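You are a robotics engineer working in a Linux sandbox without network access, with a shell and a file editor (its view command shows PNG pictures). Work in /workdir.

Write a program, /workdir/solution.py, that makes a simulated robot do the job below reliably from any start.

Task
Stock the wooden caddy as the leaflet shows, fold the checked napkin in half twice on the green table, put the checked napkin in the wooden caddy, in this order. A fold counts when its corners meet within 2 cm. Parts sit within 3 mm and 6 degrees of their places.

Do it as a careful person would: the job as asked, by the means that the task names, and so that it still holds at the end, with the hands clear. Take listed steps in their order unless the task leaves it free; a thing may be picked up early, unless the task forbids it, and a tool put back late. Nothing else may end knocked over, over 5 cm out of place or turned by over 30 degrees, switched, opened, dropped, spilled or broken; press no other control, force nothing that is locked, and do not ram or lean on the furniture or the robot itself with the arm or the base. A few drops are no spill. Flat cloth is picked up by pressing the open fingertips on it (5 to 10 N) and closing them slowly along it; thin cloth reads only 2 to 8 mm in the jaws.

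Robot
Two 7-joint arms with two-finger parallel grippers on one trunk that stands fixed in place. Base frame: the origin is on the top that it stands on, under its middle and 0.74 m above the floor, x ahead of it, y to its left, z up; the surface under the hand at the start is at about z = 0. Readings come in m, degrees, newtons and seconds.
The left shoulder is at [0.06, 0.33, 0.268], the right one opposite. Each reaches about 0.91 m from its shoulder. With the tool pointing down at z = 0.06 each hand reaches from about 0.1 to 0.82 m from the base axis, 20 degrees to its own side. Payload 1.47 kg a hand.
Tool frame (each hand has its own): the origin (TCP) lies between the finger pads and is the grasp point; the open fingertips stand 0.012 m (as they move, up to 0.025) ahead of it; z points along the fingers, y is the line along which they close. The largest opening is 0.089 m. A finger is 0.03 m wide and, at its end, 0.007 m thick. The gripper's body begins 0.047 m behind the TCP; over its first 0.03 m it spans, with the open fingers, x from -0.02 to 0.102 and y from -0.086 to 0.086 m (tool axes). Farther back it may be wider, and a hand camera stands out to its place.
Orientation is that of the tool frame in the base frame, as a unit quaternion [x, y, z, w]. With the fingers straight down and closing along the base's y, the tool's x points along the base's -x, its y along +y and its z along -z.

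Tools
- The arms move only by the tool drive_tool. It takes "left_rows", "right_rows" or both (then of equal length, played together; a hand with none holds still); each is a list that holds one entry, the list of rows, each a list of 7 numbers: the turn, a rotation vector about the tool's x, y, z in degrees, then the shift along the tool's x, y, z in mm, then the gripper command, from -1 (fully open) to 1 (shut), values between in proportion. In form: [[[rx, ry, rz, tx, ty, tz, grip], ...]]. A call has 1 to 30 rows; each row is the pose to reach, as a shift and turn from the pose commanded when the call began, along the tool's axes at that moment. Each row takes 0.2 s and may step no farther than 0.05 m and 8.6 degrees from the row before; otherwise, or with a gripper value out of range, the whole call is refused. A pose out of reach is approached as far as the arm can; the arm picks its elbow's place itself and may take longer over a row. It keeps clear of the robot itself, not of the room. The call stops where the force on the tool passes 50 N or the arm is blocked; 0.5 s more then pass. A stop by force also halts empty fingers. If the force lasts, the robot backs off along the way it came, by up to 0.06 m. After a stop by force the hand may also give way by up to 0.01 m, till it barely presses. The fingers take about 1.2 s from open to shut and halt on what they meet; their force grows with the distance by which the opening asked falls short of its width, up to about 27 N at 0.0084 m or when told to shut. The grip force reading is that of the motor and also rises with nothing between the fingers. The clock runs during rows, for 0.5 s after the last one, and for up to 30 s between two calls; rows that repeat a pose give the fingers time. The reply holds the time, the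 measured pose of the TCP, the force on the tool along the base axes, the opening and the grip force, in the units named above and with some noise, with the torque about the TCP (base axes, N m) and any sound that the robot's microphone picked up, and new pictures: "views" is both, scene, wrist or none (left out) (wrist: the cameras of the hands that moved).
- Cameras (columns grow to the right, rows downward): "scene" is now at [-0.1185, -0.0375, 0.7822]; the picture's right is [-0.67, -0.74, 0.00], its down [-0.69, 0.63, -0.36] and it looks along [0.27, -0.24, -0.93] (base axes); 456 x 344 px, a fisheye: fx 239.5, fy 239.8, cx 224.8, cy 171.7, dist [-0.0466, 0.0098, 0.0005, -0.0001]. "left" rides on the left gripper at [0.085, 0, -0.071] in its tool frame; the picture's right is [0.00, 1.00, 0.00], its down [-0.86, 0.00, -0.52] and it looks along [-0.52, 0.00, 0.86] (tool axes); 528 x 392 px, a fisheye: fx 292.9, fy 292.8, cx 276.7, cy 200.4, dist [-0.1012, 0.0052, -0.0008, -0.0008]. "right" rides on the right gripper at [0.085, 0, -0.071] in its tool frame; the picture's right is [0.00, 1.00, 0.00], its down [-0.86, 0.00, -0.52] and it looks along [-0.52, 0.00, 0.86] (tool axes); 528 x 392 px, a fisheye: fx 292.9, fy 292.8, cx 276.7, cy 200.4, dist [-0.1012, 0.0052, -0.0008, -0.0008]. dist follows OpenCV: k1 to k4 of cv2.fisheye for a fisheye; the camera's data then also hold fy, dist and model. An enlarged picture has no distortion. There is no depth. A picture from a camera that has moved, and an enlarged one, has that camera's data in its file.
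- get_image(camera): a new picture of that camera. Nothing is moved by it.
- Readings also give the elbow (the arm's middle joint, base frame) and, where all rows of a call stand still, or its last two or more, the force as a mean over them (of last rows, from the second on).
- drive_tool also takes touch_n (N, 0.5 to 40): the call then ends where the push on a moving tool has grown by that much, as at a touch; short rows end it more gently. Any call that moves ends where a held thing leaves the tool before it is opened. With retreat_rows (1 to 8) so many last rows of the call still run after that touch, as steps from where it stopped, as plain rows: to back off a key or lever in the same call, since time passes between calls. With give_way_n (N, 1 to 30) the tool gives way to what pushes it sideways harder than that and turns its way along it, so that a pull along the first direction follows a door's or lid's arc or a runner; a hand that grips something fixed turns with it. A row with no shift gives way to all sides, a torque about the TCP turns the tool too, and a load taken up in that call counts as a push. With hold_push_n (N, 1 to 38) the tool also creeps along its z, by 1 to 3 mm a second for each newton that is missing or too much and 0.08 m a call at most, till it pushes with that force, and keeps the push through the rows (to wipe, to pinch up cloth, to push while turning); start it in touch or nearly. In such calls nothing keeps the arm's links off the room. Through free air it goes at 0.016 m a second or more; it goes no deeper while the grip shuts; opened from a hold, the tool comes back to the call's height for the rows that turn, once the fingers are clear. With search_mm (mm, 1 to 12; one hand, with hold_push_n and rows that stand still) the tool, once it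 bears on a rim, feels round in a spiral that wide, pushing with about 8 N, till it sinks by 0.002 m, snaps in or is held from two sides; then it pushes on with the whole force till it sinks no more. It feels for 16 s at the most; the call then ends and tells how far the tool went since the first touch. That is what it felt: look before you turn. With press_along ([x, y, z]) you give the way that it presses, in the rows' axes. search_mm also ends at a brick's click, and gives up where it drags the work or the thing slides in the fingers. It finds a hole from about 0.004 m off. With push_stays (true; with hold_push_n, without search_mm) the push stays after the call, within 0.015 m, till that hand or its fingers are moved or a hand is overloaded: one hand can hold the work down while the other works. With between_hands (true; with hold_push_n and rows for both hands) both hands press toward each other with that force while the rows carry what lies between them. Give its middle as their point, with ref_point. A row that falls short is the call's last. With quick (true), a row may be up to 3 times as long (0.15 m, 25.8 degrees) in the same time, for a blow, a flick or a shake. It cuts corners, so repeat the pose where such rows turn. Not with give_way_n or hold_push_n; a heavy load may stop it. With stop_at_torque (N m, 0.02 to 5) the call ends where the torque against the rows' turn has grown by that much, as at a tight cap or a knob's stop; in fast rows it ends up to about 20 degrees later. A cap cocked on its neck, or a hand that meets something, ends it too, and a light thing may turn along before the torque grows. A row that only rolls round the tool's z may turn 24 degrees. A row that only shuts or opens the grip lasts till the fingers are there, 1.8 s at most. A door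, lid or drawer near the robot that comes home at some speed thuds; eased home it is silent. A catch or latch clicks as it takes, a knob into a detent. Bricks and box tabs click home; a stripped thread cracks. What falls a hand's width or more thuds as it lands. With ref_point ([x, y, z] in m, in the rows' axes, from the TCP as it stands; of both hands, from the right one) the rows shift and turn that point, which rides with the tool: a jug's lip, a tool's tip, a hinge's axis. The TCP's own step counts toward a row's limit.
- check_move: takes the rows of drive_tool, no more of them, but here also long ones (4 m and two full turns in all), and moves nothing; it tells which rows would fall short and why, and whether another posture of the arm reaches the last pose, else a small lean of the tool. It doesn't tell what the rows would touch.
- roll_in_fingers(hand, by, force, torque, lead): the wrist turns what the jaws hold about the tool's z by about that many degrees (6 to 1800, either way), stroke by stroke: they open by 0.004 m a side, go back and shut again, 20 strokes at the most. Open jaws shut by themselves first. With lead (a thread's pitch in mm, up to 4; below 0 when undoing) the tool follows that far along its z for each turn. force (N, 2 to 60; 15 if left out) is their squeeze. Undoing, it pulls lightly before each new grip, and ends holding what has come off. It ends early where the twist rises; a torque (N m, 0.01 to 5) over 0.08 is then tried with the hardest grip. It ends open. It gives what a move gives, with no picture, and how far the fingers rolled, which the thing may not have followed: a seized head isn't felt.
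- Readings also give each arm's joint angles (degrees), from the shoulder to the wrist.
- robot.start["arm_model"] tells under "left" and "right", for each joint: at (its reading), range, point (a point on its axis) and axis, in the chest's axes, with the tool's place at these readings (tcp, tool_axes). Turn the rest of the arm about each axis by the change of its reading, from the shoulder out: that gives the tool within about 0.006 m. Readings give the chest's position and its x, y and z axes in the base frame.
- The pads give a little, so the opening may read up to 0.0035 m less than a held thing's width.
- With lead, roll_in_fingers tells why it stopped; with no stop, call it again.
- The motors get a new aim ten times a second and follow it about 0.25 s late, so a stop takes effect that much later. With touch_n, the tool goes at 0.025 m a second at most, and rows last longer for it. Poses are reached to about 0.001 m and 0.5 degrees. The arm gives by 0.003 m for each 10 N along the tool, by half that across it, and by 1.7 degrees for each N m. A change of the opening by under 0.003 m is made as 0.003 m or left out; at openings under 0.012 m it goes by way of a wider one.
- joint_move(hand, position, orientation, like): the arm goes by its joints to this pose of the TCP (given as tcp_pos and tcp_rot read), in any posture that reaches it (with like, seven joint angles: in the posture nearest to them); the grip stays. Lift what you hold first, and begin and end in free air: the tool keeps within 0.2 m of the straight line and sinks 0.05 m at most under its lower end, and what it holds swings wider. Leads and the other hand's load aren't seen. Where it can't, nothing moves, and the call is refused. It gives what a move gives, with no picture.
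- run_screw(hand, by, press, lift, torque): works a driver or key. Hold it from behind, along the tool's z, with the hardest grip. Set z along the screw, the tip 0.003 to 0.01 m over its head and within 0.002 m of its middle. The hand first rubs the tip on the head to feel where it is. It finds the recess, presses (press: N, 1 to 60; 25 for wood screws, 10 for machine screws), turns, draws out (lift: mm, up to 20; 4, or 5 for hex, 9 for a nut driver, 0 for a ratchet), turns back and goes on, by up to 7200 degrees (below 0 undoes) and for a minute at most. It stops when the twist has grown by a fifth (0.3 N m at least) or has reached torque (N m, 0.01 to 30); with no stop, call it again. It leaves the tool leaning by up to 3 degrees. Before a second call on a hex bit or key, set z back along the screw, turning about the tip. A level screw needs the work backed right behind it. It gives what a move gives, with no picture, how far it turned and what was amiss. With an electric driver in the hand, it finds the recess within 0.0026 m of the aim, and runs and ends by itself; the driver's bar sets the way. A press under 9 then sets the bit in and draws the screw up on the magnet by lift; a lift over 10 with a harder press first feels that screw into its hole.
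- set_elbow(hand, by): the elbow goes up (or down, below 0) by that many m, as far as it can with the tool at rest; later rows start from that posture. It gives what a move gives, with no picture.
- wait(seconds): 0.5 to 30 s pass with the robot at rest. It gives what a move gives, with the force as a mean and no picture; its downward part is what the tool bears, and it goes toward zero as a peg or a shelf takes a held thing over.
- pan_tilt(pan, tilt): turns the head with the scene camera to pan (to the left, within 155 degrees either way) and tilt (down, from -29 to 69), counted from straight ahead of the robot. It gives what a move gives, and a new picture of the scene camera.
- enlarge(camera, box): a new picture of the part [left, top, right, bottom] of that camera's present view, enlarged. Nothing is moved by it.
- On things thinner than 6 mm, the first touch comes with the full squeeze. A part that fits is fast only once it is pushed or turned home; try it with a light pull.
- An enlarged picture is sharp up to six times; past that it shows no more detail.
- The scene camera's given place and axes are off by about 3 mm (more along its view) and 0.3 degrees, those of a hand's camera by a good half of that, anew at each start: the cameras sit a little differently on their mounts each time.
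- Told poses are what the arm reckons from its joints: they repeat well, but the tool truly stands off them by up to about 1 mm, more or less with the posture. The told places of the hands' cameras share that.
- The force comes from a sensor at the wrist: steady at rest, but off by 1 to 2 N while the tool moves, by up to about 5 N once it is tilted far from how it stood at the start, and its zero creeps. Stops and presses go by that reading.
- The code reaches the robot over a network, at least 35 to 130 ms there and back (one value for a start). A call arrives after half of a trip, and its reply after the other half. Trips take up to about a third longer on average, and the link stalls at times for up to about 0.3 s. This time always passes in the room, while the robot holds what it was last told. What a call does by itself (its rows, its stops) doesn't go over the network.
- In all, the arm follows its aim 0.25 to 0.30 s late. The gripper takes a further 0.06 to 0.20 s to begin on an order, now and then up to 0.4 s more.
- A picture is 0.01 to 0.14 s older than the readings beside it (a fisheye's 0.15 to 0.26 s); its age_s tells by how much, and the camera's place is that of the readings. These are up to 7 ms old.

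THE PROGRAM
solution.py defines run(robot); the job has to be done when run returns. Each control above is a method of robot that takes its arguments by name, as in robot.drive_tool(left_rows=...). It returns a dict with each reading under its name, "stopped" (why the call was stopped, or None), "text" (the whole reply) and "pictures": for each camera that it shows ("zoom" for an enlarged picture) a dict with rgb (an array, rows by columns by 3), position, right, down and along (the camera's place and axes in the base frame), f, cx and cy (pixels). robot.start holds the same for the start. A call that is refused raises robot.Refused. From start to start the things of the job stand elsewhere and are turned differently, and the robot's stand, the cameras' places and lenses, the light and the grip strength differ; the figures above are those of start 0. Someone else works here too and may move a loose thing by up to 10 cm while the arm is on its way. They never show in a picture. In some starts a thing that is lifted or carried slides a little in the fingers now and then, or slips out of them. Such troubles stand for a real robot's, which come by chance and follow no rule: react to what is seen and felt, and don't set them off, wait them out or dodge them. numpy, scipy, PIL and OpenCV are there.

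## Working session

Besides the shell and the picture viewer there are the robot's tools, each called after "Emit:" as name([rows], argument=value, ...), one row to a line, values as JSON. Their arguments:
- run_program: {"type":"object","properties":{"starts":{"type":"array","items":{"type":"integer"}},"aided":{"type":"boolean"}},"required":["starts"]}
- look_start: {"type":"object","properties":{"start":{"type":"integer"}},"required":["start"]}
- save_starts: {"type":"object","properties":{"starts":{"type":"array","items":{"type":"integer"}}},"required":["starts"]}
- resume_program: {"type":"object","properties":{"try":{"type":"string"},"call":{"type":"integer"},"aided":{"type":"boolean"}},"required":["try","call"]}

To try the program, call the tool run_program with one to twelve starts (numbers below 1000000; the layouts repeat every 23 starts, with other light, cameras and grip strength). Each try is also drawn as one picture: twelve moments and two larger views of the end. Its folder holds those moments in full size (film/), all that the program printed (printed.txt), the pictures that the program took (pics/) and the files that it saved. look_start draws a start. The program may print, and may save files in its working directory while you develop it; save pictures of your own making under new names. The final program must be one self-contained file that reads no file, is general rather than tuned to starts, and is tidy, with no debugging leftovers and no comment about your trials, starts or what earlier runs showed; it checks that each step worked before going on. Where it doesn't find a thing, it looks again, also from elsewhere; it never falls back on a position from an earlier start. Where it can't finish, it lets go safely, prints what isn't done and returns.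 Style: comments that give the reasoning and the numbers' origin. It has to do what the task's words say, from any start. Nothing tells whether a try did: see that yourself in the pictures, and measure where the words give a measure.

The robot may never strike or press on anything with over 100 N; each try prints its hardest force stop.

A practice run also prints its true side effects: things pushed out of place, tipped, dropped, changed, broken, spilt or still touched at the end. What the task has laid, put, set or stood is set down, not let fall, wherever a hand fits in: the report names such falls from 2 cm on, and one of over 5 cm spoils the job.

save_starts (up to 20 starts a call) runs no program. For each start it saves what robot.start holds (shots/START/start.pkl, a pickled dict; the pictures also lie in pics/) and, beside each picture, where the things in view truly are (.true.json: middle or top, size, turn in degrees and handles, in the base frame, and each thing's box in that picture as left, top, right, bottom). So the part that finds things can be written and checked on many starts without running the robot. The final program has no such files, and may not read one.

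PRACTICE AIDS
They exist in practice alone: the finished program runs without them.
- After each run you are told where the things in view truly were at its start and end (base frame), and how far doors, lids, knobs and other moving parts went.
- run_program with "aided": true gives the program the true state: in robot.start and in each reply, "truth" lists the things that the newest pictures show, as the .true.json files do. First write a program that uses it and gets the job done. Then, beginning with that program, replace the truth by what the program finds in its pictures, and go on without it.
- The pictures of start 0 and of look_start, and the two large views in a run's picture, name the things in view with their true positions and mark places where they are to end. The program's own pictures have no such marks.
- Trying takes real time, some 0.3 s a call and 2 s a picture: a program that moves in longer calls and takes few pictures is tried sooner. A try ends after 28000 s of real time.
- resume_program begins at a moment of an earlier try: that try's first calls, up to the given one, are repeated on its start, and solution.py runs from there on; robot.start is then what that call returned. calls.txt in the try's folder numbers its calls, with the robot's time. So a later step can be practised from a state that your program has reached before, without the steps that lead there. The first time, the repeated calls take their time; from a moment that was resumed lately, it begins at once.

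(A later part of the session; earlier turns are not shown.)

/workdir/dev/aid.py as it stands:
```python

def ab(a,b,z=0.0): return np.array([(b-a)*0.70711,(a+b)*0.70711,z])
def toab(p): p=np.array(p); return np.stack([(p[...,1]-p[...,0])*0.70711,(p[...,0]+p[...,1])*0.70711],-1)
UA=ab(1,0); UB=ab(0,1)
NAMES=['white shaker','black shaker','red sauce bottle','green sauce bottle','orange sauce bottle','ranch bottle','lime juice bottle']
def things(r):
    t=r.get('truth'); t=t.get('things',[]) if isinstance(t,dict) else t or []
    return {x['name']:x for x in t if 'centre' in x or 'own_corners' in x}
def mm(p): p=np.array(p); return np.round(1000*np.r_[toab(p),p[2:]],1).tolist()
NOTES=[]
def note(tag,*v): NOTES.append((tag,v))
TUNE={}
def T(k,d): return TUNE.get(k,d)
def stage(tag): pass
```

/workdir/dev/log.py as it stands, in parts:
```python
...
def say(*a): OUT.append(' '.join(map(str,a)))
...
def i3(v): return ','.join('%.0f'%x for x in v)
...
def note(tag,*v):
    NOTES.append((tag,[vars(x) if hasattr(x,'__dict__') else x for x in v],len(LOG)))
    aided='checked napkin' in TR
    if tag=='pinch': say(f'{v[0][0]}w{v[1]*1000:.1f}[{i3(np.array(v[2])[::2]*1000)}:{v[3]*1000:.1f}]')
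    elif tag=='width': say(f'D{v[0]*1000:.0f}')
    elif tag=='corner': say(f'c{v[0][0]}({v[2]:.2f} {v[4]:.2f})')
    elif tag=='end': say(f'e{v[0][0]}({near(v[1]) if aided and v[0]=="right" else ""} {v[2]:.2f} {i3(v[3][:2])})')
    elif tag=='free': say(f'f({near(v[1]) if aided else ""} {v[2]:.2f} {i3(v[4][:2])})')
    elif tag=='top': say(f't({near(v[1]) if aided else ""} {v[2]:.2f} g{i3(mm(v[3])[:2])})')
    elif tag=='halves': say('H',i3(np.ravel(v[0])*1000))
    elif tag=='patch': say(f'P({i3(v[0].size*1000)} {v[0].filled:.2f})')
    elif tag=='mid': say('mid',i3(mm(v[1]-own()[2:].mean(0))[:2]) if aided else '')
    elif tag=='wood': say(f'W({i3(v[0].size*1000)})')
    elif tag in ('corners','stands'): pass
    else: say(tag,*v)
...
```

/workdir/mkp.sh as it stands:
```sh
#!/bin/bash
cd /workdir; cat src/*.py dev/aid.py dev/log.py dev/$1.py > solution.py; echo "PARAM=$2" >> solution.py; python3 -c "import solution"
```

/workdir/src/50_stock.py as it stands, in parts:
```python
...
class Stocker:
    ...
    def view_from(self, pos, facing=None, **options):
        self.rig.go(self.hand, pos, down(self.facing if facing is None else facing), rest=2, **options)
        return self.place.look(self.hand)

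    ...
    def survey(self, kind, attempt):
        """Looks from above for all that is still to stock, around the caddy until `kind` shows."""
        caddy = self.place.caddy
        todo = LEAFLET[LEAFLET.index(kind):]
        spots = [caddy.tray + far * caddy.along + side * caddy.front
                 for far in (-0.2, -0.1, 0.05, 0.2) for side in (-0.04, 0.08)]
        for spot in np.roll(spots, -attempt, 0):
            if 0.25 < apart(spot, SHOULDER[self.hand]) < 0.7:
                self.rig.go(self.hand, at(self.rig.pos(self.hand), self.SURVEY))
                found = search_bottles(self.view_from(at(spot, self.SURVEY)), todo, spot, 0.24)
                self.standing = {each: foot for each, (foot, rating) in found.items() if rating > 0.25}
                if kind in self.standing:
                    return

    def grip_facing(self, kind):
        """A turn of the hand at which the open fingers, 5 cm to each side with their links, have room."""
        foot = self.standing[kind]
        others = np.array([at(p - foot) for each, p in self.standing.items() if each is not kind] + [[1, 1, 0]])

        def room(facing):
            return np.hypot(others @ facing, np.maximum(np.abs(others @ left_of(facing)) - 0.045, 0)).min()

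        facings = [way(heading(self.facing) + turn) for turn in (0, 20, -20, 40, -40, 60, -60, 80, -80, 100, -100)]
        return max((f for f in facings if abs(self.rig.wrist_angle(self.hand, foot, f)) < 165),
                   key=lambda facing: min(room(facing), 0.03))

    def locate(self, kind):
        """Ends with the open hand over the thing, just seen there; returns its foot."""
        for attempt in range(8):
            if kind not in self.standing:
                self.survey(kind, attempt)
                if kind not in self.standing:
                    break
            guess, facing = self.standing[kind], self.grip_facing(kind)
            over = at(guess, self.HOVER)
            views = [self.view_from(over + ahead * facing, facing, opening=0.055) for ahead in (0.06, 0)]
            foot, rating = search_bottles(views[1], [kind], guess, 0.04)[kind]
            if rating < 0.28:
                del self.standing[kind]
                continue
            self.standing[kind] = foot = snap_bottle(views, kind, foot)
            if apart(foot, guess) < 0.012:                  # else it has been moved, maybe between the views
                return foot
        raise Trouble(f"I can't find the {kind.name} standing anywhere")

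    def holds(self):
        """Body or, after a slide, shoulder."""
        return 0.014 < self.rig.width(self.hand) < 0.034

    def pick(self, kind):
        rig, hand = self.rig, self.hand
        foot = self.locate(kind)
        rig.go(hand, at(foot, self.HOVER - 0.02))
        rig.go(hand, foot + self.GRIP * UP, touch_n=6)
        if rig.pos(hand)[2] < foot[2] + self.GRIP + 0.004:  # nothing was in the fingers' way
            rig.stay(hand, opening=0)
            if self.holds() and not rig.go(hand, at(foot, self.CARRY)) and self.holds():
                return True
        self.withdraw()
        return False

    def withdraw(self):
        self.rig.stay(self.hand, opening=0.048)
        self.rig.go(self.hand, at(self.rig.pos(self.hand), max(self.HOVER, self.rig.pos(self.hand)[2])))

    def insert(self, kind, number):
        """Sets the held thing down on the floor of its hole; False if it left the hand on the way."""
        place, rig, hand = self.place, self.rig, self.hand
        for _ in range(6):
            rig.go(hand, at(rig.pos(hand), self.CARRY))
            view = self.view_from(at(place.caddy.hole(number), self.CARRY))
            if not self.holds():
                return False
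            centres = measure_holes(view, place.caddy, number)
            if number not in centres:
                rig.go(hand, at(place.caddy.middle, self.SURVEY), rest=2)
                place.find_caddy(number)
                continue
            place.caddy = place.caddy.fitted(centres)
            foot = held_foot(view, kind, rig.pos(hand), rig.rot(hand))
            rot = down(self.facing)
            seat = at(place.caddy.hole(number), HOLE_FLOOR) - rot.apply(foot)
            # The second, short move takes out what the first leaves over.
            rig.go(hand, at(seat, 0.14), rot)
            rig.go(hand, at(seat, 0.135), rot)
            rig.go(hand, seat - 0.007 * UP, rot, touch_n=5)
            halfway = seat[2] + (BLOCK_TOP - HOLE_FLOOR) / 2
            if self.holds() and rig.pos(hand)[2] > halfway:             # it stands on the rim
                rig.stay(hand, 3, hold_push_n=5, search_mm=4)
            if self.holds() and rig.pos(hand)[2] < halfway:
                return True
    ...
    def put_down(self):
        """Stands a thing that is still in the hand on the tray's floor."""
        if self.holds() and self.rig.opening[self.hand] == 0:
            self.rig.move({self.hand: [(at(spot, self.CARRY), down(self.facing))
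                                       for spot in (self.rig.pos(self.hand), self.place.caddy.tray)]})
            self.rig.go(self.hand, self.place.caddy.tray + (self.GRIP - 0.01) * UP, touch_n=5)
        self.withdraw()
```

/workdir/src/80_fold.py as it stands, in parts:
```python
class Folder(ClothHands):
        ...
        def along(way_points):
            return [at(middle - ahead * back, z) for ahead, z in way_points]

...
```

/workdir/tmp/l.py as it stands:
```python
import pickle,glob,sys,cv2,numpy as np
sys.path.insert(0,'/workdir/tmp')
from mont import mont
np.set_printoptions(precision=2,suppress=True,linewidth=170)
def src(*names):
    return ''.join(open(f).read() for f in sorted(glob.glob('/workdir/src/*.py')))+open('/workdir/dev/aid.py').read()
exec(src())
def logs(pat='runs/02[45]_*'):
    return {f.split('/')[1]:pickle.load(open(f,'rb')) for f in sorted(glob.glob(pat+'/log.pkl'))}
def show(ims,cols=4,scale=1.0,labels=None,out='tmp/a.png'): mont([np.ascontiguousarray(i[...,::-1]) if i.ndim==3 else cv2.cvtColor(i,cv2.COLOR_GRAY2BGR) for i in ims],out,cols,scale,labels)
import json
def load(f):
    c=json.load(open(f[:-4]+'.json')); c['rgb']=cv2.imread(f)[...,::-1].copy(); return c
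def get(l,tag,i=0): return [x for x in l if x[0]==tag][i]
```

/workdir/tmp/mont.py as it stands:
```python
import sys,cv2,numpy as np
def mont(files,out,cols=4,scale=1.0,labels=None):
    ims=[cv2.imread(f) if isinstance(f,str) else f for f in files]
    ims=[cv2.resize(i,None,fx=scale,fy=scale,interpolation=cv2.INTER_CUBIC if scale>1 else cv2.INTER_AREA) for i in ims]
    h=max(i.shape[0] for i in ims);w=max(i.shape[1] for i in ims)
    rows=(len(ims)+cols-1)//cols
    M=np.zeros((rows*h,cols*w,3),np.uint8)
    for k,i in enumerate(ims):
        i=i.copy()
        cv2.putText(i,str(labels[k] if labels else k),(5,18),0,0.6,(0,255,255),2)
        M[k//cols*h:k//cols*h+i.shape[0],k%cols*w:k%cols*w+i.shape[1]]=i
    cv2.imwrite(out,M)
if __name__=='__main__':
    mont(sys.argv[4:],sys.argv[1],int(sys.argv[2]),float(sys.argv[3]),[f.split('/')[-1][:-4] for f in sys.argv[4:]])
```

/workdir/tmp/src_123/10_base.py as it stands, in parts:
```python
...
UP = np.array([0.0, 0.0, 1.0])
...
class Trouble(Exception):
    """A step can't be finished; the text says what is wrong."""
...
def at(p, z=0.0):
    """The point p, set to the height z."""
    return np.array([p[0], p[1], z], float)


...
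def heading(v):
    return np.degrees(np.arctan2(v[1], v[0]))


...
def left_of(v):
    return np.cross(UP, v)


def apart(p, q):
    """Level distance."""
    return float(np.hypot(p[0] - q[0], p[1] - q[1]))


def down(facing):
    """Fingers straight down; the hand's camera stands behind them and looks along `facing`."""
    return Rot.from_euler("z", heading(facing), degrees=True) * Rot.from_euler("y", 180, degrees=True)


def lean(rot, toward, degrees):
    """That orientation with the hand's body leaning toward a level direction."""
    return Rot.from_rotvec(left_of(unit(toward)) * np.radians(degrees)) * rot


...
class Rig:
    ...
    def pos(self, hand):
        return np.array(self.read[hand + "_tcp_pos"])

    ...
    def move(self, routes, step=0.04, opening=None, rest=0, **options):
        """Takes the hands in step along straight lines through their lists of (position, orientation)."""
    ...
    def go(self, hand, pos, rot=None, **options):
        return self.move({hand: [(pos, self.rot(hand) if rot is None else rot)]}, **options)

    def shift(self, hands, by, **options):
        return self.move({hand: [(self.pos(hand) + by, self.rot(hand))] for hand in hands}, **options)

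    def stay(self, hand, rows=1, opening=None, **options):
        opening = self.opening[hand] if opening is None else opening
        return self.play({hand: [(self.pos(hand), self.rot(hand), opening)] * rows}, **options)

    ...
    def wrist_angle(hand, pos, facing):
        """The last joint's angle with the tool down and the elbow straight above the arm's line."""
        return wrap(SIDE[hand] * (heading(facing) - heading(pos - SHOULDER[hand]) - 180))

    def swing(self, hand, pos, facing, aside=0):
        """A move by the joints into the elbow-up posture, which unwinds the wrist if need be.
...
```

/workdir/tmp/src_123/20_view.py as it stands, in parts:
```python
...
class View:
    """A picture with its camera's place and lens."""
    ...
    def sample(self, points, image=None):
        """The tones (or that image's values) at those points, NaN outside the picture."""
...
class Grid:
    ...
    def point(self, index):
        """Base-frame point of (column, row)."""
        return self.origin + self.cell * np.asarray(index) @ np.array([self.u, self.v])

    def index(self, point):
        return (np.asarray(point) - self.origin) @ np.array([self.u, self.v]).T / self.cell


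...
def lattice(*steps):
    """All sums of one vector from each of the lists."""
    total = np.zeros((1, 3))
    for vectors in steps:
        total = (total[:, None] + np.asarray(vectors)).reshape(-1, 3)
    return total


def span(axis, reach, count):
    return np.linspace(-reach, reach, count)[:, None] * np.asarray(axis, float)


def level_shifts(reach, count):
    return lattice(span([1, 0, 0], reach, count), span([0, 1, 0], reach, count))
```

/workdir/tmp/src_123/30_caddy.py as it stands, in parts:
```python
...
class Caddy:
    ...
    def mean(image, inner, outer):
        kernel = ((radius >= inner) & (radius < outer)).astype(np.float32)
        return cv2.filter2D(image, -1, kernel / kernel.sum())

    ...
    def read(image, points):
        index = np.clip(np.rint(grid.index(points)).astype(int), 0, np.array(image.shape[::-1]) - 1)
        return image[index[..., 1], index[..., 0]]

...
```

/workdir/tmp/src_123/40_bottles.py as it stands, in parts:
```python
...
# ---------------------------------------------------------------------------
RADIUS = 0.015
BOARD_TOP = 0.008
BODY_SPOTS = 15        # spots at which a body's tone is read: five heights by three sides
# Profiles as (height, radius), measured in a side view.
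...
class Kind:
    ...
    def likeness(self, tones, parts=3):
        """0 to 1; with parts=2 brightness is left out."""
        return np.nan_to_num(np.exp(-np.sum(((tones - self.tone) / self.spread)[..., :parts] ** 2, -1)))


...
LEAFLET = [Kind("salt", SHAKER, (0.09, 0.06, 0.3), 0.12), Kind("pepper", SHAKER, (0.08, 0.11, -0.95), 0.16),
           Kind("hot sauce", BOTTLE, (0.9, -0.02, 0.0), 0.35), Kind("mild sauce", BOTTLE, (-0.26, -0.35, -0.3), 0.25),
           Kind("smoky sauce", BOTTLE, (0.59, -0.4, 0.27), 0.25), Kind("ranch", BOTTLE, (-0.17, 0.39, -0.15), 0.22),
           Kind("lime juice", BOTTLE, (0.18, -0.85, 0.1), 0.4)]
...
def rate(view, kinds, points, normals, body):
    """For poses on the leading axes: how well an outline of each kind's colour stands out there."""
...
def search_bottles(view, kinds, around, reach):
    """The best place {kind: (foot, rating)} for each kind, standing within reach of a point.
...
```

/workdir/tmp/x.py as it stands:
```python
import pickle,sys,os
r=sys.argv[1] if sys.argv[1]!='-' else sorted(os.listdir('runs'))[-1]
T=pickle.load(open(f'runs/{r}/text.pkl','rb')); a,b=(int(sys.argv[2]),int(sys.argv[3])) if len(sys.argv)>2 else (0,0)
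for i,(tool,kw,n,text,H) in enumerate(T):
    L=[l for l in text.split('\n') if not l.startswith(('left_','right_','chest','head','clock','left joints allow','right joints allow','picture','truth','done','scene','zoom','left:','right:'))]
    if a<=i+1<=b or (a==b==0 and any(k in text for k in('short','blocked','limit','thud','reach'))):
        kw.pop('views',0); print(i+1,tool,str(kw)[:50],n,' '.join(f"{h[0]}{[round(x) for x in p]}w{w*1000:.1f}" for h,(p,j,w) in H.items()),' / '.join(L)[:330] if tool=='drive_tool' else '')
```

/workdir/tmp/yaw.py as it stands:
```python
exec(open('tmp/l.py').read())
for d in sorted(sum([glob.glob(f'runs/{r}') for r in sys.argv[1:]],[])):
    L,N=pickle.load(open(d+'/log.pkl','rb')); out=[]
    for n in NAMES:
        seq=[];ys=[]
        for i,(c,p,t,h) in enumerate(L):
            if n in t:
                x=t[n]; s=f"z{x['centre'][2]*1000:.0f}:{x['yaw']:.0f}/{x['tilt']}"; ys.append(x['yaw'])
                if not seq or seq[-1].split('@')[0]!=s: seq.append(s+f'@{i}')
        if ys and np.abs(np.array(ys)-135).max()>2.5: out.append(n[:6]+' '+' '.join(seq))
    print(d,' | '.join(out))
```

```bash
cd /workdir && for b in 082 099 134; do for f in runs/${b}_*/printed.txt; do echo -n "$(grep -o search $f | wc -l) "; done; echo; done; grep -l "left the tool" runs/*/printed.txt; python3 tmp/x.py 134_start178 | cut -c1-420; python3 tmp/yaw.py '134_start178'
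```

```text
0 0 4 2 1 4 0 0 1 0 
1 0 0 1 3 0 2 2 0 1 1 1 
1 3 1 1 3 2 4 1 0 4 1 1 
runs/008_start1/printed.txt
runs/009_start4/printed.txt
runs/010_start3/printed.txt
runs/011_start0/printed.txt
runs/015_start1/printed.txt
runs/016_start0/printed.txt
runs/022_start3/printed.txt
runs/023_start27/printed.txt
runs/040_start44/printed.txt
runs/041_start44/printed.txt
runs/047_start44/printed.txt
runs/056_start49/printed.txt
runs/057_start53/printed.txt
runs/134_start178/printed.txt
80 drive_tool {} [10] l[-42, 467, 380]w88.8 r[-827, 256, 162]w54.7 right hand out of reach, approached as far as the arm can: row 8 (row 8: the arm is stretched; short by 0.009 m and 0.0 degrees)
runs/134_start178 white  z48:135/0@0 z188:115/0@7 z48:115/0@8 | black  z48:135/0@0 z48:131/0@11 z189:131/0@13 z48:131/0@14
```

View /workdir/runs/134_start178/film.png

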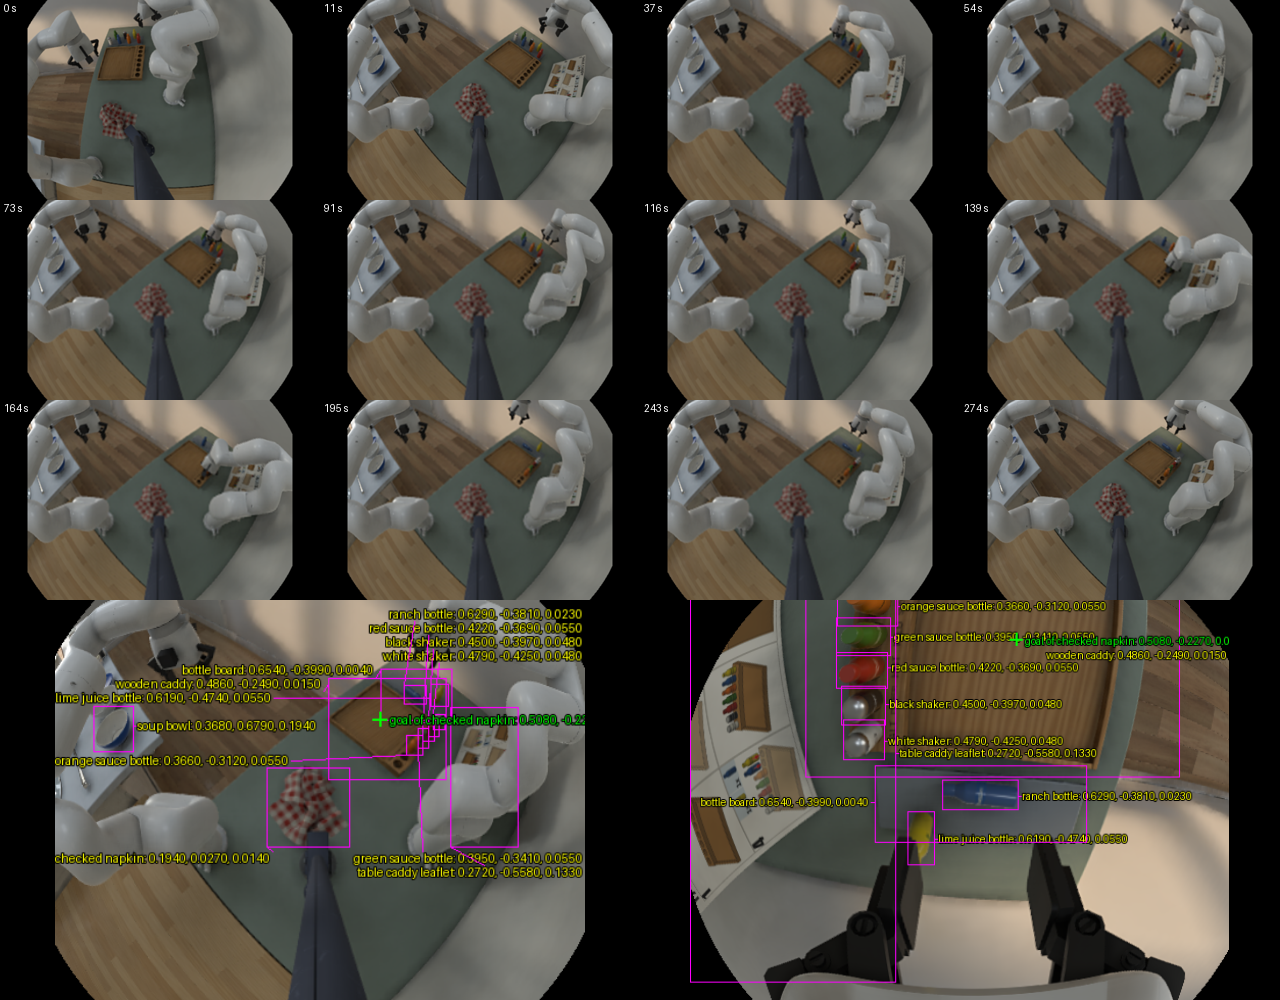

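```bash
cd /workdir && python3 - <<'E'
import pickle,glob
for r in ['134_start178','008_start1','009_start4','010_start3','041_start44']:
    try: T=pickle.load(open(f'runs/{r}/text.pkl','rb'))
    except Exception as e: print(r,'no text'); print([l[:300] for l in open(f'runs/{r}/printed.txt') if 'left the tool' in l][:2]); continue
    for i,(tool,kw,n,text,H) in enumerate(T):
        if 'left the tool' in text:
            print(r,i+1)
            for j in range(i-2,i+3):
                t=T[j]; print('   ',j+1,t[0],{k:v for k,v in t[1].items() if k!='views'},t[2],t[4]['right'][0],t[4]['right'][2])
            print('   ',[l[:400] for l in text.split('\n') if 'left the tool' in l or 'sound' in l or 'heard' in l or 'grasp' in l])
E
```

```text
134_start178 41
    39 drive_tool {'touch_n': 6} [2] [-774.8, 179.5, 64.2] 0.0547
    40 drive_tool {} [1] [-774.8, 179.5, 64.4] 0.0295
    41 drive_tool {} [4] [-773.6, 179.2, 195.4] 0.0
    42 drive_tool {} [1] [-773.6, 179.0, 195.6] 0.0476
    43 drive_tool {} [1] [-773.6, 179.0, 195.6] 0.0476
    ['left_grasp_force: 0.2', 'right_grasp_force: 11.2', 'stopped in row 4 (right hand): the held thing left the tool; the commanded pose is now the measured one']
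134_start178 124
    122 drive_tool {'touch_n': 6} [2] [-717.8, 218.7, 63.8] 0.0547
    123 drive_tool {} [1] [-717.8, 218.7, 63.7] 0.03
    124 drive_tool {} [4] [-716.8, 218.9, 204.0] 0.0
    125 drive_tool {} [1] [-717.1, 219.1, 203.9] 0.0476
    126 drive_tool {} [1] [-717.1, 219.1, 203.9] 0.0476
    ['left_grasp_force: 0.1', 'right_grasp_force: 13.3', 'stopped in row 4 (right hand): the held thing left the tool; the commanded pose is now the measured one']
008_start1 no text
['stopped: stopped in row 1 (right hand): the held thing left the tool; the commanded pose is now the measured one\n']
009_start4 no text
['stopped: stopped in row 1 (right hand): the held thing left the tool; the commanded pose is now the measured one\n']
010_start3 no text
['stopped: stopped in row 3 (right hand): the held thing left the tool; the commanded pose is now the measured one\n', 'pinch right [0.0014 0.0011 0.0109] 0.0 0.2 22.5 stopped in row 3 (right hand): the held thing left the tool; the commanded pose is now the measured one\n']
041_start44 122
    120 drive_tool {} [3] [-366.6, 246.2, 46.4] 0.0
    121 drive_tool {} [7] [-366.6, 227.6, 42.8] 0.0525
    122 drive_tool {} [2] [-366.4, 222.5, 93.5] 0.0497
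    123 get_image {'camera': 'scene'} [] [-366.4, 222.5, 93.5] 0.0497
    124 drive_tool {} [5] [-366.7, 222.3, 93.4] 0.0497
    ['left_grasp_force: 0.0', 'right_grasp_force: 0.1', 'stopped in row 2 (right hand): the held thing left the tool; the commanded pose is now the measured one']
041_start44 140
    138 drive_tool {'hold_push_n': 8} [4] [-362.7, 223.2, 45.2] 0.0458
    139 drive_tool {'hold_push_n': 8} [4] [-362.7, 222.7, 45.1] 0.0458
    140 drive_tool {'hold_push_n': 8} [9] [-362.3, 236.3, 47.4] 0.0123
    141 enlarge {'camera': 'right', 'box': [217, 175, 337, 295]} [] [-362.3, 236.3, 47.4] 0.0123
    142 drive_tool {'hold_push_n': 8} [3] [-363.2, 238.8, 46.3] 0.0
    ['left_grasp_force: 0.2', 'right_grasp_force: 0.0', 'stopped in row 9 (right hand): the held thing left the tool; the commanded pose is now the measured one']
041_start44 143
    141 enlarge {'camera': 'right', 'box': [217, 175, 337, 295]} [] [-362.3, 236.3, 47.4] 0.0123
    142 drive_tool {'hold_push_n': 8} [3] [-363.2, 238.8, 46.3] 0.0
    143 drive_tool {} [5] [-362.7, 248.7, 81.2] 0.0
    144 enlarge {'camera': 'right', 'box': [217, 175, 337, 295]} [] [-362.7, 248.7, 81.2] 0.0
    145 get_image {'camera': 'scene'} [] [-362.7, 248.7, 81.2] 0.0
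    ['left_grasp_force: 0.1', 'right_grasp_force: 18.2', 'stopped in row 4 (right hand): the held thing left the tool; the commanded pose is now the measured one']
041_start44 148
    146 drive_tool {} [3] [-363.6, 239.7, 46.1] 0.0
    147 drive_tool {} [7] [-363.9, 220.5, 42.4] 0.0528
    148 drive_tool {} [2] [-363.9, 214.1, 92.7] 0.0504
    149 get_image {'camera': 'scene'} [] [-363.9, 214.1, 92.7] 0.0504
    150 drive_tool {} [5] [-364.0, 214.1, 92.7] 0.0504
    ['left_grasp_force: 0.0', 'right_grasp_force: 0.1', 'stopped in row 2 (right hand): the held thing left the tool; the commanded pose is now the measured one']
```

```bash
cd /workdir && cat > tmp/ins.py <<'E'
import pickle,glob,sys,numpy as np
for b in sys.argv[1:]:
    E={k:[] for k in range(7)}
    for d in sorted(glob.glob(f'runs/{b}_*')):
        T=pickle.load(open(d+'/text.pkl','rb')); out=[]
        for i,(tool,kw,n,text,H) in enumerate(T):
            if kw.get('touch_n')==5 and i<150:
                p0=np.array(T[i-1][4]['right'][0]); p1=np.array(H['right'][0]); k=int(round((p0[0]+639.6)/40))
                nx=T[i+1]; s='search_mm' in nx[1]; p2=np.array(nx[4]['right'][0])
                if 0<=k<7: E[k].append(np.r_[(p2-p0)[:2],s])
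                if s: out.append(f"h{k} z{p1[2]:.0f}->{p2[2]:.0f} d{np.round((p2-p0)[:2],1).tolist()}")
        print(d[5:],' | '.join(out))
    print([(k,np.round(np.mean(v,0),2).tolist()) for k,v in E.items()])
E
python3 tmp/ins.py 099 134; sed -n 50,140p src/40_bottles.py
```

```text
099_start104 h2 z84->64 d[2.7, -2.0]
099_start105 
099_start106 
099_start107 h4 z82->63 d[-1.9, -4.3]
099_start108 h1 z86->64 d[-3.9, 2.0] | h3 z84->64 d[-0.7, -1.1] | h6 z84->63 d[-2.4, -0.8]
099_start109 
099_start110 h2 z84->64 d[1.5, -3.1] | h6 z82->63 d[2.2, -0.5]
099_start111 h3 z87->67 d[3.2, -2.7] | h6 z84->63 d[1.0, -1.7]
099_start112 
099_start113 h2 z83->63 d[2.3, -4.2]
099_start114 h4 z83->64 d[-1.0, -1.0]
099_start115 h5 z85->64 d[-1.4, 0.7]
[(0, [0.16, -0.48, 0.0]), (1, [-0.53, 0.16, 0.08]), (2, [0.13, -0.6, 0.25]), (3, [0.1, -1.07, 0.17]), (4, [-0.38, -0.45, 0.17]), (5, [-0.33, 0.13, 0.08]), (6, [0.2, -0.11, 0.25])]
134_start176 h5 z84->64 d[0.4, -0.9]
134_start177 h2 z84->64 d[2.5, -3.2] | h4 z84->63 d[3.1, -3.6] | h6 z84->64 d[3.4, -4.8]
134_start178 h3 z83->63 d[0.8, -1.6]
134_start179 h6 z83->63 d[1.5, -2.2]
134_start180 h2 z83->64 d[-0.7, -3.4] | h4 z83->64 d[-0.7, -0.8] | h6 z83->64 d[3.1, -2.3]
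134_start181 h2 z83->64 d[1.9, -6.1] | h4 z85->64 d[-0.3, -1.7]
134_start182 h1 z86->64 d[-5.3, -0.3] | h2 z84->64 d[0.2, -0.7] | h3 z82->63 d[1.9, -2.5] | h4 z83->63 d[-0.3, -1.9]
134_start183 h1 z78->56 d[-5.8, 0.0]
134_start184 
134_start185 h1 z87->65 d[-3.7, 0.3] | h3 z85->64 d[0.8, -1.1] | h4 z83->63 d[0.0, -0.8] | h6 z84->63 d[0.5, -0.8]
134_start186 h0 z86->65 d[2.2, -2.3]
134_start187 h3 z84->65 d[0.5, -2.8]
[(0, [0.16, -0.35, 0.08]), (1, [-1.38, -0.01, 0.25]), (2, [0.21, -1.04, 0.33]), (3, [0.01, -0.75, 0.33]), (4, [0.22, -0.76, 0.42]), (5, [0.19, -0.05, 0.09]), (6, [0.71, -1.05, 0.36])]
    cuts = eye + rays[:, None] * ((profile[:, 0] - height) / (levels[:, None] - height + 1e-9))[..., None]
    off_axis = np.linalg.norm(cuts - profile[:, :1] * axis, axis=-1)
    normals = across(view, foot + points, np.cross(axis, radial))
    normals *= np.sign(np.sum(normals * radial, 1))[:, None]
    clear = off_axis > profile[:, 1] - 0.0002
    keep = clear.all(1)
    if profile is SHAKER:                   # the seam under the steel top is its plainest line
        keep |= (levels == SHAKER[7, 0]) & clear[:, 8:].all(1)
    body = lattice(np.linspace(0.008, 0.056, 5)[:, None] * axis,
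                   [RADIUS * (np.cos(a) * near + np.sin(a) * side) for a in (-0.6, 0, 0.6)])
    top = lattice([profile[-1, 0] * axis], span(near, 0.007, 5), span(side, 0.007, 5))
    return foot + points[keep], normals[keep], foot + np.r_[body, top]


def step_size(step):
    """0 to 1 for a step in tone; shading changes brightness more readily than colour."""
    return np.tanh(np.linalg.norm(step * [1, 1, 0.6], axis=-1) / 0.25)


def rate(view, kinds, points, normals, body):
    """For poses on the leading axes: how well an outline of each kind's colour stands out there."""
    inside, outside = (view.sample(points + side * 0.003 * normals) for side in (-1, 1))
    edges = np.nan_to_num(step_size(inside - outside)).mean(-1)
    shown = view.sample(body)
    tone = np.median(shown[..., :BODY_SPOTS, :], -2)
    # The shakers have little colour to go by, but their steel tops glint.
    glint = np.clip(np.nan_to_num(shown[..., BODY_SPOTS:, 2]).max(-1) / 0.7, 0.4, 1)
    return np.stack([edges * np.sqrt(kind.likeness(tone)) * kind.likeness(inside, 2).mean(-1)
                     * (glint if kind.profile is SHAKER else 1) for kind in kinds])


def search_bottles(view, kinds, around, reach):
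    """The best place {kind: (foot, rating)} for each kind, standing within reach of a point.

    The outline depends only on the distance from under the camera, so it is made once a ring."""
    below, places, ratings = at(view.eye, BOARD_TOP), [], []
    for far in np.arange(max(0.005, apart(around, below) - reach), apart(around, below) + reach, 0.003):
        turns = Rot.from_euler("z", np.arange(0, 2 * np.pi, 0.003 / far)).as_matrix()
        turns = turns[np.linalg.norm((below + turns[:, :, 0] * far - around)[:, :2], axis=1) < reach]
        rating = np.zeros((len(kinds), len(turns)))
        for profile in (BOTTLE, SHAKER):
            alike = [i for i, kind in enumerate(kinds) if kind.profile is profile]
            if alike and len(turns):
                points, normals, body = silhouette(view, profile, below + [far, 0, 0])
                points, normals, body = (part @ turns.transpose(0, 2, 1)
                                         for part in (points - below, normals, body - below))
                rating[alike] = rate(view, [kinds[i] for i in alike], below + points, normals, below + body)
        places.append(below + turns[:, :, 0] * far)
        ratings.append(rating)
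    places, ratings = np.concatenate(places), np.concatenate(ratings, 1)
    return {kind: (places[np.argmax(rating)], rating.max()) for kind, rating in zip(kinds, ratings)}


def snap_bottle(views, kind, foot):
    """Lays a standing bottle's outline on the edges in views from above and aslant; returns its foot.

    The two directions together tell the height, which is that of one of the surfaces it can stand on."""
    fits = []
    for height, odds in ((0.0, 1.0), (BOARD_TOP, 1.15), (BLOCK_TOP, 1.0)):    # in doubt it is still on the board
        spot = at(foot, height)
        for reach in (0.007, 0.0012):
            parts = []
            for view in views:
                points, normals, _ = silhouette(view, kind.profile, spot)
                parts.append((edge_profiles(view, points, normals, 1.5 * reach, step_size), normals))
            shift, strength = best_shift(parts, level_shifts(reach, 17))
            spot = spot + shift
        fits.append((odds * strength, spot))
    return max(fits, key=lambda fit: fit[0])[1]


def held_foot(view, kind, tcp, rot):
    """Where the held bottle's foot is, in tool axes. A bottle that slides goes down and may lean sideways."""
    sideways, fingers = rot.apply([[0, 1, 0], [0, 0, 1]])
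    fits = []
    for depth in np.arange(0.048, 0.1, 0.001):
        points, normals, _ = silhouette(view, kind.profile, tcp + depth * fingers, -fingers)
        level = depth - (points - tcp) @ fingers
        # The foot and the top show; between them the fingers hide the outline.
        foot, top = level < 0.015, (level > 0.063) & (np.abs(normals @ fingers) > 0.3)
        (shift, foot_score), (_, top_score) = (
            best_shift([(edge_profiles(view, points[part], normals[part], 0.004, step_size), normals[part])],
                       span(sideways, 0.003, 13)) for part in (foot, top))
        colour = kind.likeness(view.sample(points[foot] + shift - 0.004 * normals[foot])).mean()
        fits.append((foot_score * np.sqrt(colour) + top_score, shift @ sideways, depth))
    return np.array([0, *max(fits)[1:]])
```

```bash
cd /workdir && cat > tmp/ins2.py <<'E'
exec(open('tmp/l.py').read())
for b in sys.argv[1:]:
    E={k:[] for k in range(7)}
    for d in sorted(glob.glob(f'runs/{b}_*')):
        T=pickle.load(open(d+'/text.pkl','rb')); L,N=pickle.load(open(d+'/log.pkl','rb')); pic=-1
        for i,(tool,kw,n,text,H) in enumerate(T):
            if tool in('get_image','pan_tilt','enlarge'): pic+=1
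            if kw.get('touch_n')==5 and i<150:
                p0=np.array(T[i-1][4]['right'][0]); k=int(round((p0[0]+639.6)/40))
                c,p,t,h=L[pic]
                if NAMES[k] not in t: continue
                off=np.array(mm(np.array(t[NAMES[k]]['centre'])-h['right'][0]))
                cad=[x for x in (p.get('truth') or [])]
                cm=t['wooden caddy']['centre']; sh=np.array(mm(np.array(cm)-[0.486,-0.249,0.015]))
                E[k].append(np.r_[off[:2],p0[:2]-[-639.6+40*k,38]-sh[:2],off[:2]+p0[:2]-[-639.6+40*k,38]-sh[:2],'search_mm' in T[i+1][1]])
    print(b)
    for k,v in E.items(): print(k,len(v),np.mean(v,0),np.std(v,0)[:6])
    A=np.concatenate([v for k,v in E.items() if k>1]); print('search',A[A[:,6]>0].mean(0),'no',A[A[:,6]==0].mean(0))
E
python3 tmp/ins2.py 099 134
```

```text
099
0 12 [ 0.78 -0.05 -0.98  0.51 -0.2   0.46  0.  ] [1.04 0.57 1.44 0.99 0.78 0.84]
1 12 [ 1.46 -0.18 -0.68 -0.62  0.78 -0.8   0.08] [1.68 0.36 1.32 0.9  1.26 0.83]
2 12 [ 0.51 -0.03 -0.66  0.33 -0.15  0.29  0.25] [1.05 0.32 1.03 0.59 0.47 0.6 ]
3 12 [ 0.43  0.16 -0.63  0.88 -0.21  1.04  0.17] [0.97 0.31 1.13 0.81 1.04 0.77]
4 12 [ 0.93  0.04 -0.59  0.77  0.34  0.81  0.17] [0.77 0.33 1.21 0.81 0.97 0.83]
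5 12 [ 1.12  0.15 -0.54  0.29  0.58  0.44  0.08] [1.63 0.24 1.03 0.8  1.1  0.89]
6 12 [ 0.78  0.03 -0.7   0.7   0.08  0.73  0.25] [1.16 0.3  0.95 1.06 1.12 0.97]
search [ 1.4  -0.01 -1.3   1.02  0.1   1.01  1.  ] no [ 0.61  0.09 -0.47  0.5   0.13  0.59  0.  ]
134
0 12 [ 0.31 -0.08 -0.52  0.37 -0.22  0.28  0.08] [0.84 0.49 1.23 0.92 1.1  0.84]
1 12 [ 2.75 -0.3  -0.43 -0.12  2.32 -0.42  0.25] [2.45 0.62 0.84 0.77 2.13 0.7 ]
2 12 [ 0.73  0.09 -0.61  0.5   0.12  0.59  0.33] [0.8  0.33 0.81 0.69 0.38 0.63]
3 12 [ 0.09  0.05 -0.27  0.53 -0.17  0.58  0.33] [1.2  0.29 1.09 0.62 1.25 0.62]
4 12 [ 0.59 -0.14 -0.32  0.81  0.28  0.67  0.42] [1.01 0.41 1.38 1.09 0.82 1.09]
5 11 [ 0.5   0.04 -0.68  0.58 -0.18  0.62  0.09] [1.04 0.32 1.12 0.82 0.89 0.97]
6 11 [ 0.07  0.14 -0.64  0.97 -0.56  1.11  0.36] [0.71 0.28 1.   1.   0.86 1.2 ]
search [ 0.18  0.04 -0.23  1.11 -0.04  1.14  1.  ] no [ 0.5   0.03 -0.62  0.48 -0.12  0.51  0.  ]
```

```bash
cd /workdir && sed -n 1,40p src/30_caddy.py && python3 - <<'E'
def rep(p,a,b):
    s=open(p).read()
    assert s.count(a)==1,(p,a,s.count(a))
    open(p,'w').write(s.replace(a,b))
rep('src/40_bottles.py','''def snap_bottle(views''','''def search_lying(view, kind, around, reach):
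    """The best (rating, middle of the body, way from foot to top) for one that lies on its side near a point."""
    levels, radii = (kind.profile - [BODY_MIDDLE, 0]).T[..., None]

    def best(middles, turns):
        middles = middles[kind.likeness(view.sample(middles + 0.01 * UP), 2) > 0.1]
        fits = [(0, around, None)]
        for axis in map(way, turns if len(middles) else []):
            side = left_of(axis)
            points = np.r_[levels * axis + radii * side, levels * axis - radii * side,
                           span(side, 0.01, 4) - BODY_MIDDLE * axis, span(side, 0.004, 2) + levels[-1] * axis]
            normals = np.repeat([side, -side, -axis, axis], [len(levels), len(levels), 4, 2], 0)
            body = 0.01 * UP + np.r_[lattice(span(axis, 0.024, 5), span(side, 0.008, 3)),
                                     lattice([0.036 * axis], span(axis, 0.005, 5), span(side, 0.008, 9))]
            ratings = rate(view, [kind], middles[:, None] + points, normals, middles[:, None] + body)[0]
            fits.append((ratings.max(), middles[np.argmax(ratings)], axis))
        return max(fits, key=lambda fit: fit[0])

    rating, middle, axis = best(at(around, 0.02) + level_shifts(reach, int(reach / 0.002)), range(0, 360, 8))
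    return best(middle + level_shifts(0.004, 9), heading(axis) + np.arange(-8, 9, 2)) if rating else (0, around, None)


def snap_bottle(views''')
rep('src/40_bottles.py','''RADIUS = 0.015
''','''RADIUS = 0.015
BODY_MIDDLE = 0.032    # of the cylindrical part, from the foot
''')
p='src/50_stock.py'
rep(p,'''                found = search_bottles(self.view_from(at(spot, self.SURVEY)), todo, spot, 0.24)
                self.standing = {each: foot for each, (foot, rating) in found.items() if rating > 0.25}
                if kind in self.standing:
                    return
''','''                view = self.view_from(at(spot, self.SURVEY))
                found = search_bottles(view, todo, spot, 0.24)
                self.standing = {each: foot for each, (foot, rating) in found.items() if rating > 0.25}
                if kind not in self.standing:
                    rating, middle, _ = search_lying(view, kind, spot, 0.2)
                    note('lies', '%.2f' % rating)  # DEV
                    if rating > 0.25:
                        self.stand_up(kind, middle)
                if kind in self.standing:
                    return
''')
rep(p,"key=lambda facing: min(room(facing), 0.03))","key=lambda facing: min(room(facing), 0.025))")
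rep(p,'''                del self.standing[kind]
                continue
''','''                del self.standing[kind]
                self.stand_up(kind, guess)
                continue
''')
rep(p,'''        rig, hand = self.rig, self.hand
        foot = self.locate(kind)
        rig.go(hand, at(foot, self.HOVER - 0.02))
        rig.go(hand, foot + self.GRIP * UP, touch_n=6)
        if rig.pos(hand)[2] < foot[2] + self.GRIP + 0.004:  # nothing was in the fingers' way
            rig.stay(hand, opening=0)
            if self.holds() and not rig.go(hand, at(foot, self.CARRY)) and self.holds():
                return True
        self.withdraw()
        return False
''','''        rig, hand = self.rig, self.hand
        foot = self.locate(kind)
        rig.go(hand, at(foot, self.HOVER - 0.02))
        rig.go(hand, foot + self.GRIP * UP, touch_n=6)
        if rig.pos(hand)[2] < foot[2] + self.GRIP + 0.004:  # nothing was in the fingers' way
            return self.lift()
        self.withdraw()
        return False

    def lift(self):
        """Shuts the fingers and goes up; tells whether the thing has come along."""
        rig, hand = self.rig, self.hand
        rig.stay(hand, opening=0)
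        if self.holds() and not rig.go(hand, at(rig.pos(hand), self.CARRY)) and self.holds():
            return True
        self.withdraw()
        return False

    def set_down(self, spot, rot):
        """Lowers what the hand holds till it touches, and lets go."""
        rig, hand = self.rig, self.hand
        rig.move({hand: [(at(spot, z), rot) for z in (self.CARRY, 0.11)]})
        rig.go(hand, at(spot, 0.02), touch_n=4)
        self.withdraw()

    def pick_lying(self, spot, facing, tilt=0):
        """Feels for the surface that the thing lies on, and grips just above that."""
        rig, hand = self.rig, self.hand
        rig.swing(hand, at(spot, self.CARRY), facing)
        rig.move({hand: [(at(spot, z), lean(down(facing), facing, tilt)) for z in (self.CARRY, 0.09)]}, opening=0.048)
        rig.go(hand, at(spot, 0.015), touch_n=4)
        rig.shift([hand], 0.004 * UP)
        return self.lift()

    def in_the_way(self, spot, facing):
        """Those that stand under the gripper's body when it reaches down to a lying one."""
        return [kind for kind, foot in self.standing.items()
                if -0.12 < (foot - spot) @ facing < 0.04 and abs((foot - spot) @ left_of(facing)) < 0.1]

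    def set_aside(self, kind):
        """Stands it at the far end of the tray, in rows as wide apart as the fingers need."""
        caddy = self.place.caddy
        spots = [caddy.tray - far * caddy.along + side * caddy.front
                 for far, side in ((0.11, 0), (0.11, 0.08), (0.11, -0.08), (0.055, 0.04), (0.055, -0.04))]
        if self.pick(kind):
            del self.standing[kind]
            spot = max(spots, key=lambda spot: min([apart(spot, foot) for foot in self.standing.values()] + [0.05]))
            self.set_down(spot, down(self.facing))
            self.standing[kind] = spot

    def stand_up(self, kind, around):
        """If it has fallen over near there, lays it in the tray, where there is room to turn it upright."""
        rig, hand, caddy = self.rig, self.hand, self.place.caddy
        bench = caddy.tray + 0.06 * caddy.along + 0.05 * caddy.front
        for _ in range(12):
            rig.swing(hand, at(around, self.CARRY), self.facing)
            view = self.view_from(at(around, self.CARRY) + 0.05 * self.facing)
            guess, (rating, around, axis) = around, search_lying(view, kind, around, 0.12)
            note('lying', kind, rating, around, axis)  # DEV
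            if rating < 0.3:
                return
            if apart(around, guess) > 0.02:                 # seen aslant, it may as well be a standing one
                continue
            if apart(around, bench) < 0.03 and axis @ caddy.front < -0.9:
                # Half of the quarter turn goes to each side, and the high grip keeps the camera off the floor.
                if self.pick_lying(around + 0.022 * axis, axis, 45):
                    spot = bench - 0.09 * caddy.front
                    self.set_down(spot, lean(down(axis), -axis, 45))
                    rig.go(hand, at(spot, self.CARRY), down(axis))
                    self.standing[kind] = spot + 0.013 * axis
                    return
                continue
            sign = min((1, -1), key=lambda sign: (abs(rig.wrist_angle(hand, around, sign * axis)) > 165,
                                                  len(self.in_the_way(around, sign * axis))))
            blocking = self.in_the_way(around, sign * axis)
            if blocking:
                self.set_aside(blocking[0])
            elif self.pick_lying(around, sign * axis):
                around = bench
                rig.swing(hand, at(bench, self.CARRY), -sign * caddy.front)
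                self.set_down(bench, down(-sign * caddy.front))
        raise Trouble(f"the {kind.name} has fallen over, and I can't stand it up")
''')
rep(p,'''            self.rig.move({self.hand: [(at(spot, self.CARRY), down(self.facing))
                                       for spot in (self.rig.pos(self.hand), self.place.caddy.tray)]})
            self.rig.go(self.hand, self.place.caddy.tray + (self.GRIP - 0.01) * UP, touch_n=5)
        self.withdraw()''','''            self.rig.go(self.hand, at(self.rig.pos(self.hand), self.CARRY))
            self.set_down(self.place.caddy.tray, down(self.facing))
        else:
            self.withdraw()''')
s=open('dev/log.py').read()
s=s.replace("    elif tag in ('corners','stands'): pass","""    elif tag=='lying':
        t=TR.get(NAMES[LEAFLET.index(v[0])]); say(f"\\n L {v[0].name} {v[1]:.2f} {i3(mm(v[2])[:2])}", '' if v[3] is None else '%.0f'%heading(v[3]), f"true {i3(mm(t['centre']))} y{t['yaw']} t{t['tilt']}" if t else '')
    elif tag in ('corners','stands'): pass""")
open('dev/log.py','w').write(s)
E
cat > tmp/ly.py <<'E'
exec(open('tmp/l.py').read())
import time
L,N=pickle.load(open('runs/134_start178/log.pkl','rb'))
for i,(c,p,t,h) in enumerate(L):
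    if i<26: continue
    v=View(p); t0=time.time(); sp=at(h['right'][0])
    r,m,a=search_lying(v,LEAFLET[5],sp,0.2); f=search_bottles(v,[LEAFLET[5]],sp,0.2)[LEAFLET[5]]
    print(i,mm(h['right'][0]),'%.2f'%r,mm(m)[:2],None if a is None else round(heading(a)),'stand %.2f'%f[1],mm(f[0])[:2],mm(t['ranch bottle']['centre']) if 'ranch bottle' in t else None,'%.1fs'%(time.time()-t0))
    if i>40: break
E
python3 tmp/ly.py
```

```text
# ---------------------------------------------------------------------------
# The caddy: a row of seven holes in a block, and a tray beside it (measured on the thing)
# ---------------------------------------------------------------------------
HOLES, PITCH, HOLE_RADIUS = 7, 0.040, 0.016
BLOCK_TOP, HOLE_FLOOR = 0.030, 0.008
TRAY_FROM_ROW = 0.161                       # middle of the tray's floor from the row of holes
TRAY_SIZE, TRAY_FLOOR, WALL = (0.270, 0.232), 0.006, 0.01
WOOD = np.array([0.36, -0.29])              # its colour, as a tone


class Caddy:
    """Pose of the caddy: `middle` of the row of holes, and `along` the row from the first hole to the last.

    Seen from the tray, the first hole is on the left; so the tray lies to the right of `along`."""

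    def __init__(self, middle, along):
        self.middle, self.along = at(middle, BLOCK_TOP), unit(at(along))
        self.front = -left_of(self.along)
        self.tray = at(self.middle + TRAY_FROM_ROW * self.front, TRAY_FLOOR)

    def hole(self, number):
        return self.middle + (number - (HOLES - 1) / 2) * PITCH * self.along

    def fitted(self, centres):
        """The pose that fits the measured holes {number: centre}; fewer than three leave its turn as it is."""
        numbers, points = np.array(list(centres)), np.array(list(centres.values()))
        along = self.along if len(centres) < 3 else unit((numbers - numbers.mean()) @ points)
        return Caddy(points.mean(0) - (numbers.mean() - (HOLES - 1) / 2) * PITCH * along, along)


def woodness(tones):
    return np.exp(-np.sum((tones[..., :2] - WOOD) ** 2, -1) / 0.22 ** 2)


def search_caddy(view, grid, first=0, roughly=None):
    """Looks over the grid for the row of holes that are still empty, from number `first` on.

    A hole is a dark disc ringed by wood. `roughly` is the row's direction to within 60 degrees."""
26 [-530.4, 42.5, 204.5] 0.06 [-673.3, 188.1] -4 stand 0.05 [-665.1, 188.7] [-717.0, 219.2, 55.0] 0.3s
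27 [-777.8, 226.3, 159.6] 0.16 [-715.7, 209.9] 172 stand 0.48 [-721.1, 220.4] [-717.0, 219.2, 55.0] 0.6s
28 [-718.0, 221.2, 160.1] 0.31 [-720.9, 216.9] -36 stand 0.68 [-718.2, 220.0] [-717.0, 219.2, 55.0] 0.6s
29 [-776.6, 223.8, 160.5] 0.54 [-713.8, 189.5] -136 stand 0.36 [-714.9, 204.8] [-714.2, 175.4, 23.0] 0.6s
30 [-717.4, 217.6, 160.0] 0.54 [-714.5, 189.0] -136 stand 0.12 [-716.0, 158.5] [-714.2, 175.4, 23.0] 0.6s
31 [-721.3, 277.6, 279.3] 0.54 [-714.1, 187.6] -136 stand 0.21 [-713.3, 208.7] [-714.2, 175.4, 23.0] 0.6s
32 [-620.3, 158.0, 280.1] 0.59 [-715.3, 191.5] -136 stand 0.08 [-716.3, 166.7] [-714.2, 175.4, 23.0] 0.5s
33 [-621.1, 278.2, 280.5] 0.65 [-715.3, 188.2] -136 stand 0.14 [-717.7, 159.4] [-714.2, 175.4, 23.0] 0.5s
34 [-470.4, 158.8, 279.2] 0.55 [-713.2, 188.8] -132 stand 0.01 [-668.0, 169.8] [-714.2, 175.4, 23.0] 0.4s
35 [-471.2, 279.0, 280.0] 0.04 [-689.8, 221.9] -46 stand 0.00 [-664.3, 231.6] [-714.2, 175.4, 23.0] 0.3s
36 [-320.7, 159.6, 279.7] 0.00 [-320.7, 159.6] None stand 0.00 [-205.9, 153.4] [-714.2, 175.4, 23.0] 0.3s
37 [-321.0, 279.8, 280.6] 0.00 [-321.0, 279.8] None stand 0.00 [-206.3, 227.2] [-714.2, 175.4, 23.0] 0.3s
38 [-720.8, 156.4, 278.2] 0.57 [-714.4, 191.4] -138 stand 0.27 [-710.2, 165.4] [-714.2, 175.4, 23.0] 0.5s
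39 [-768.0, 170.3, 160.3] 0.55 [-714.4, 191.1] -138 stand 0.29 [-711.0, 167.4] [-714.2, 175.4, 23.0] 0.6s
40 [-707.9, 164.5, 160.1] 0.48 [-714.3, 191.0] -136 stand 0.12 [-722.3, 140.8] [-714.2, 175.4, 23.0] 0.6s
41 [-620.7, 158.5, 280.1] 0.60 [-715.0, 190.0] -136 stand 0.09 [-716.6, 166.1] [-714.2, 175.4, 23.0] 0.5s
```

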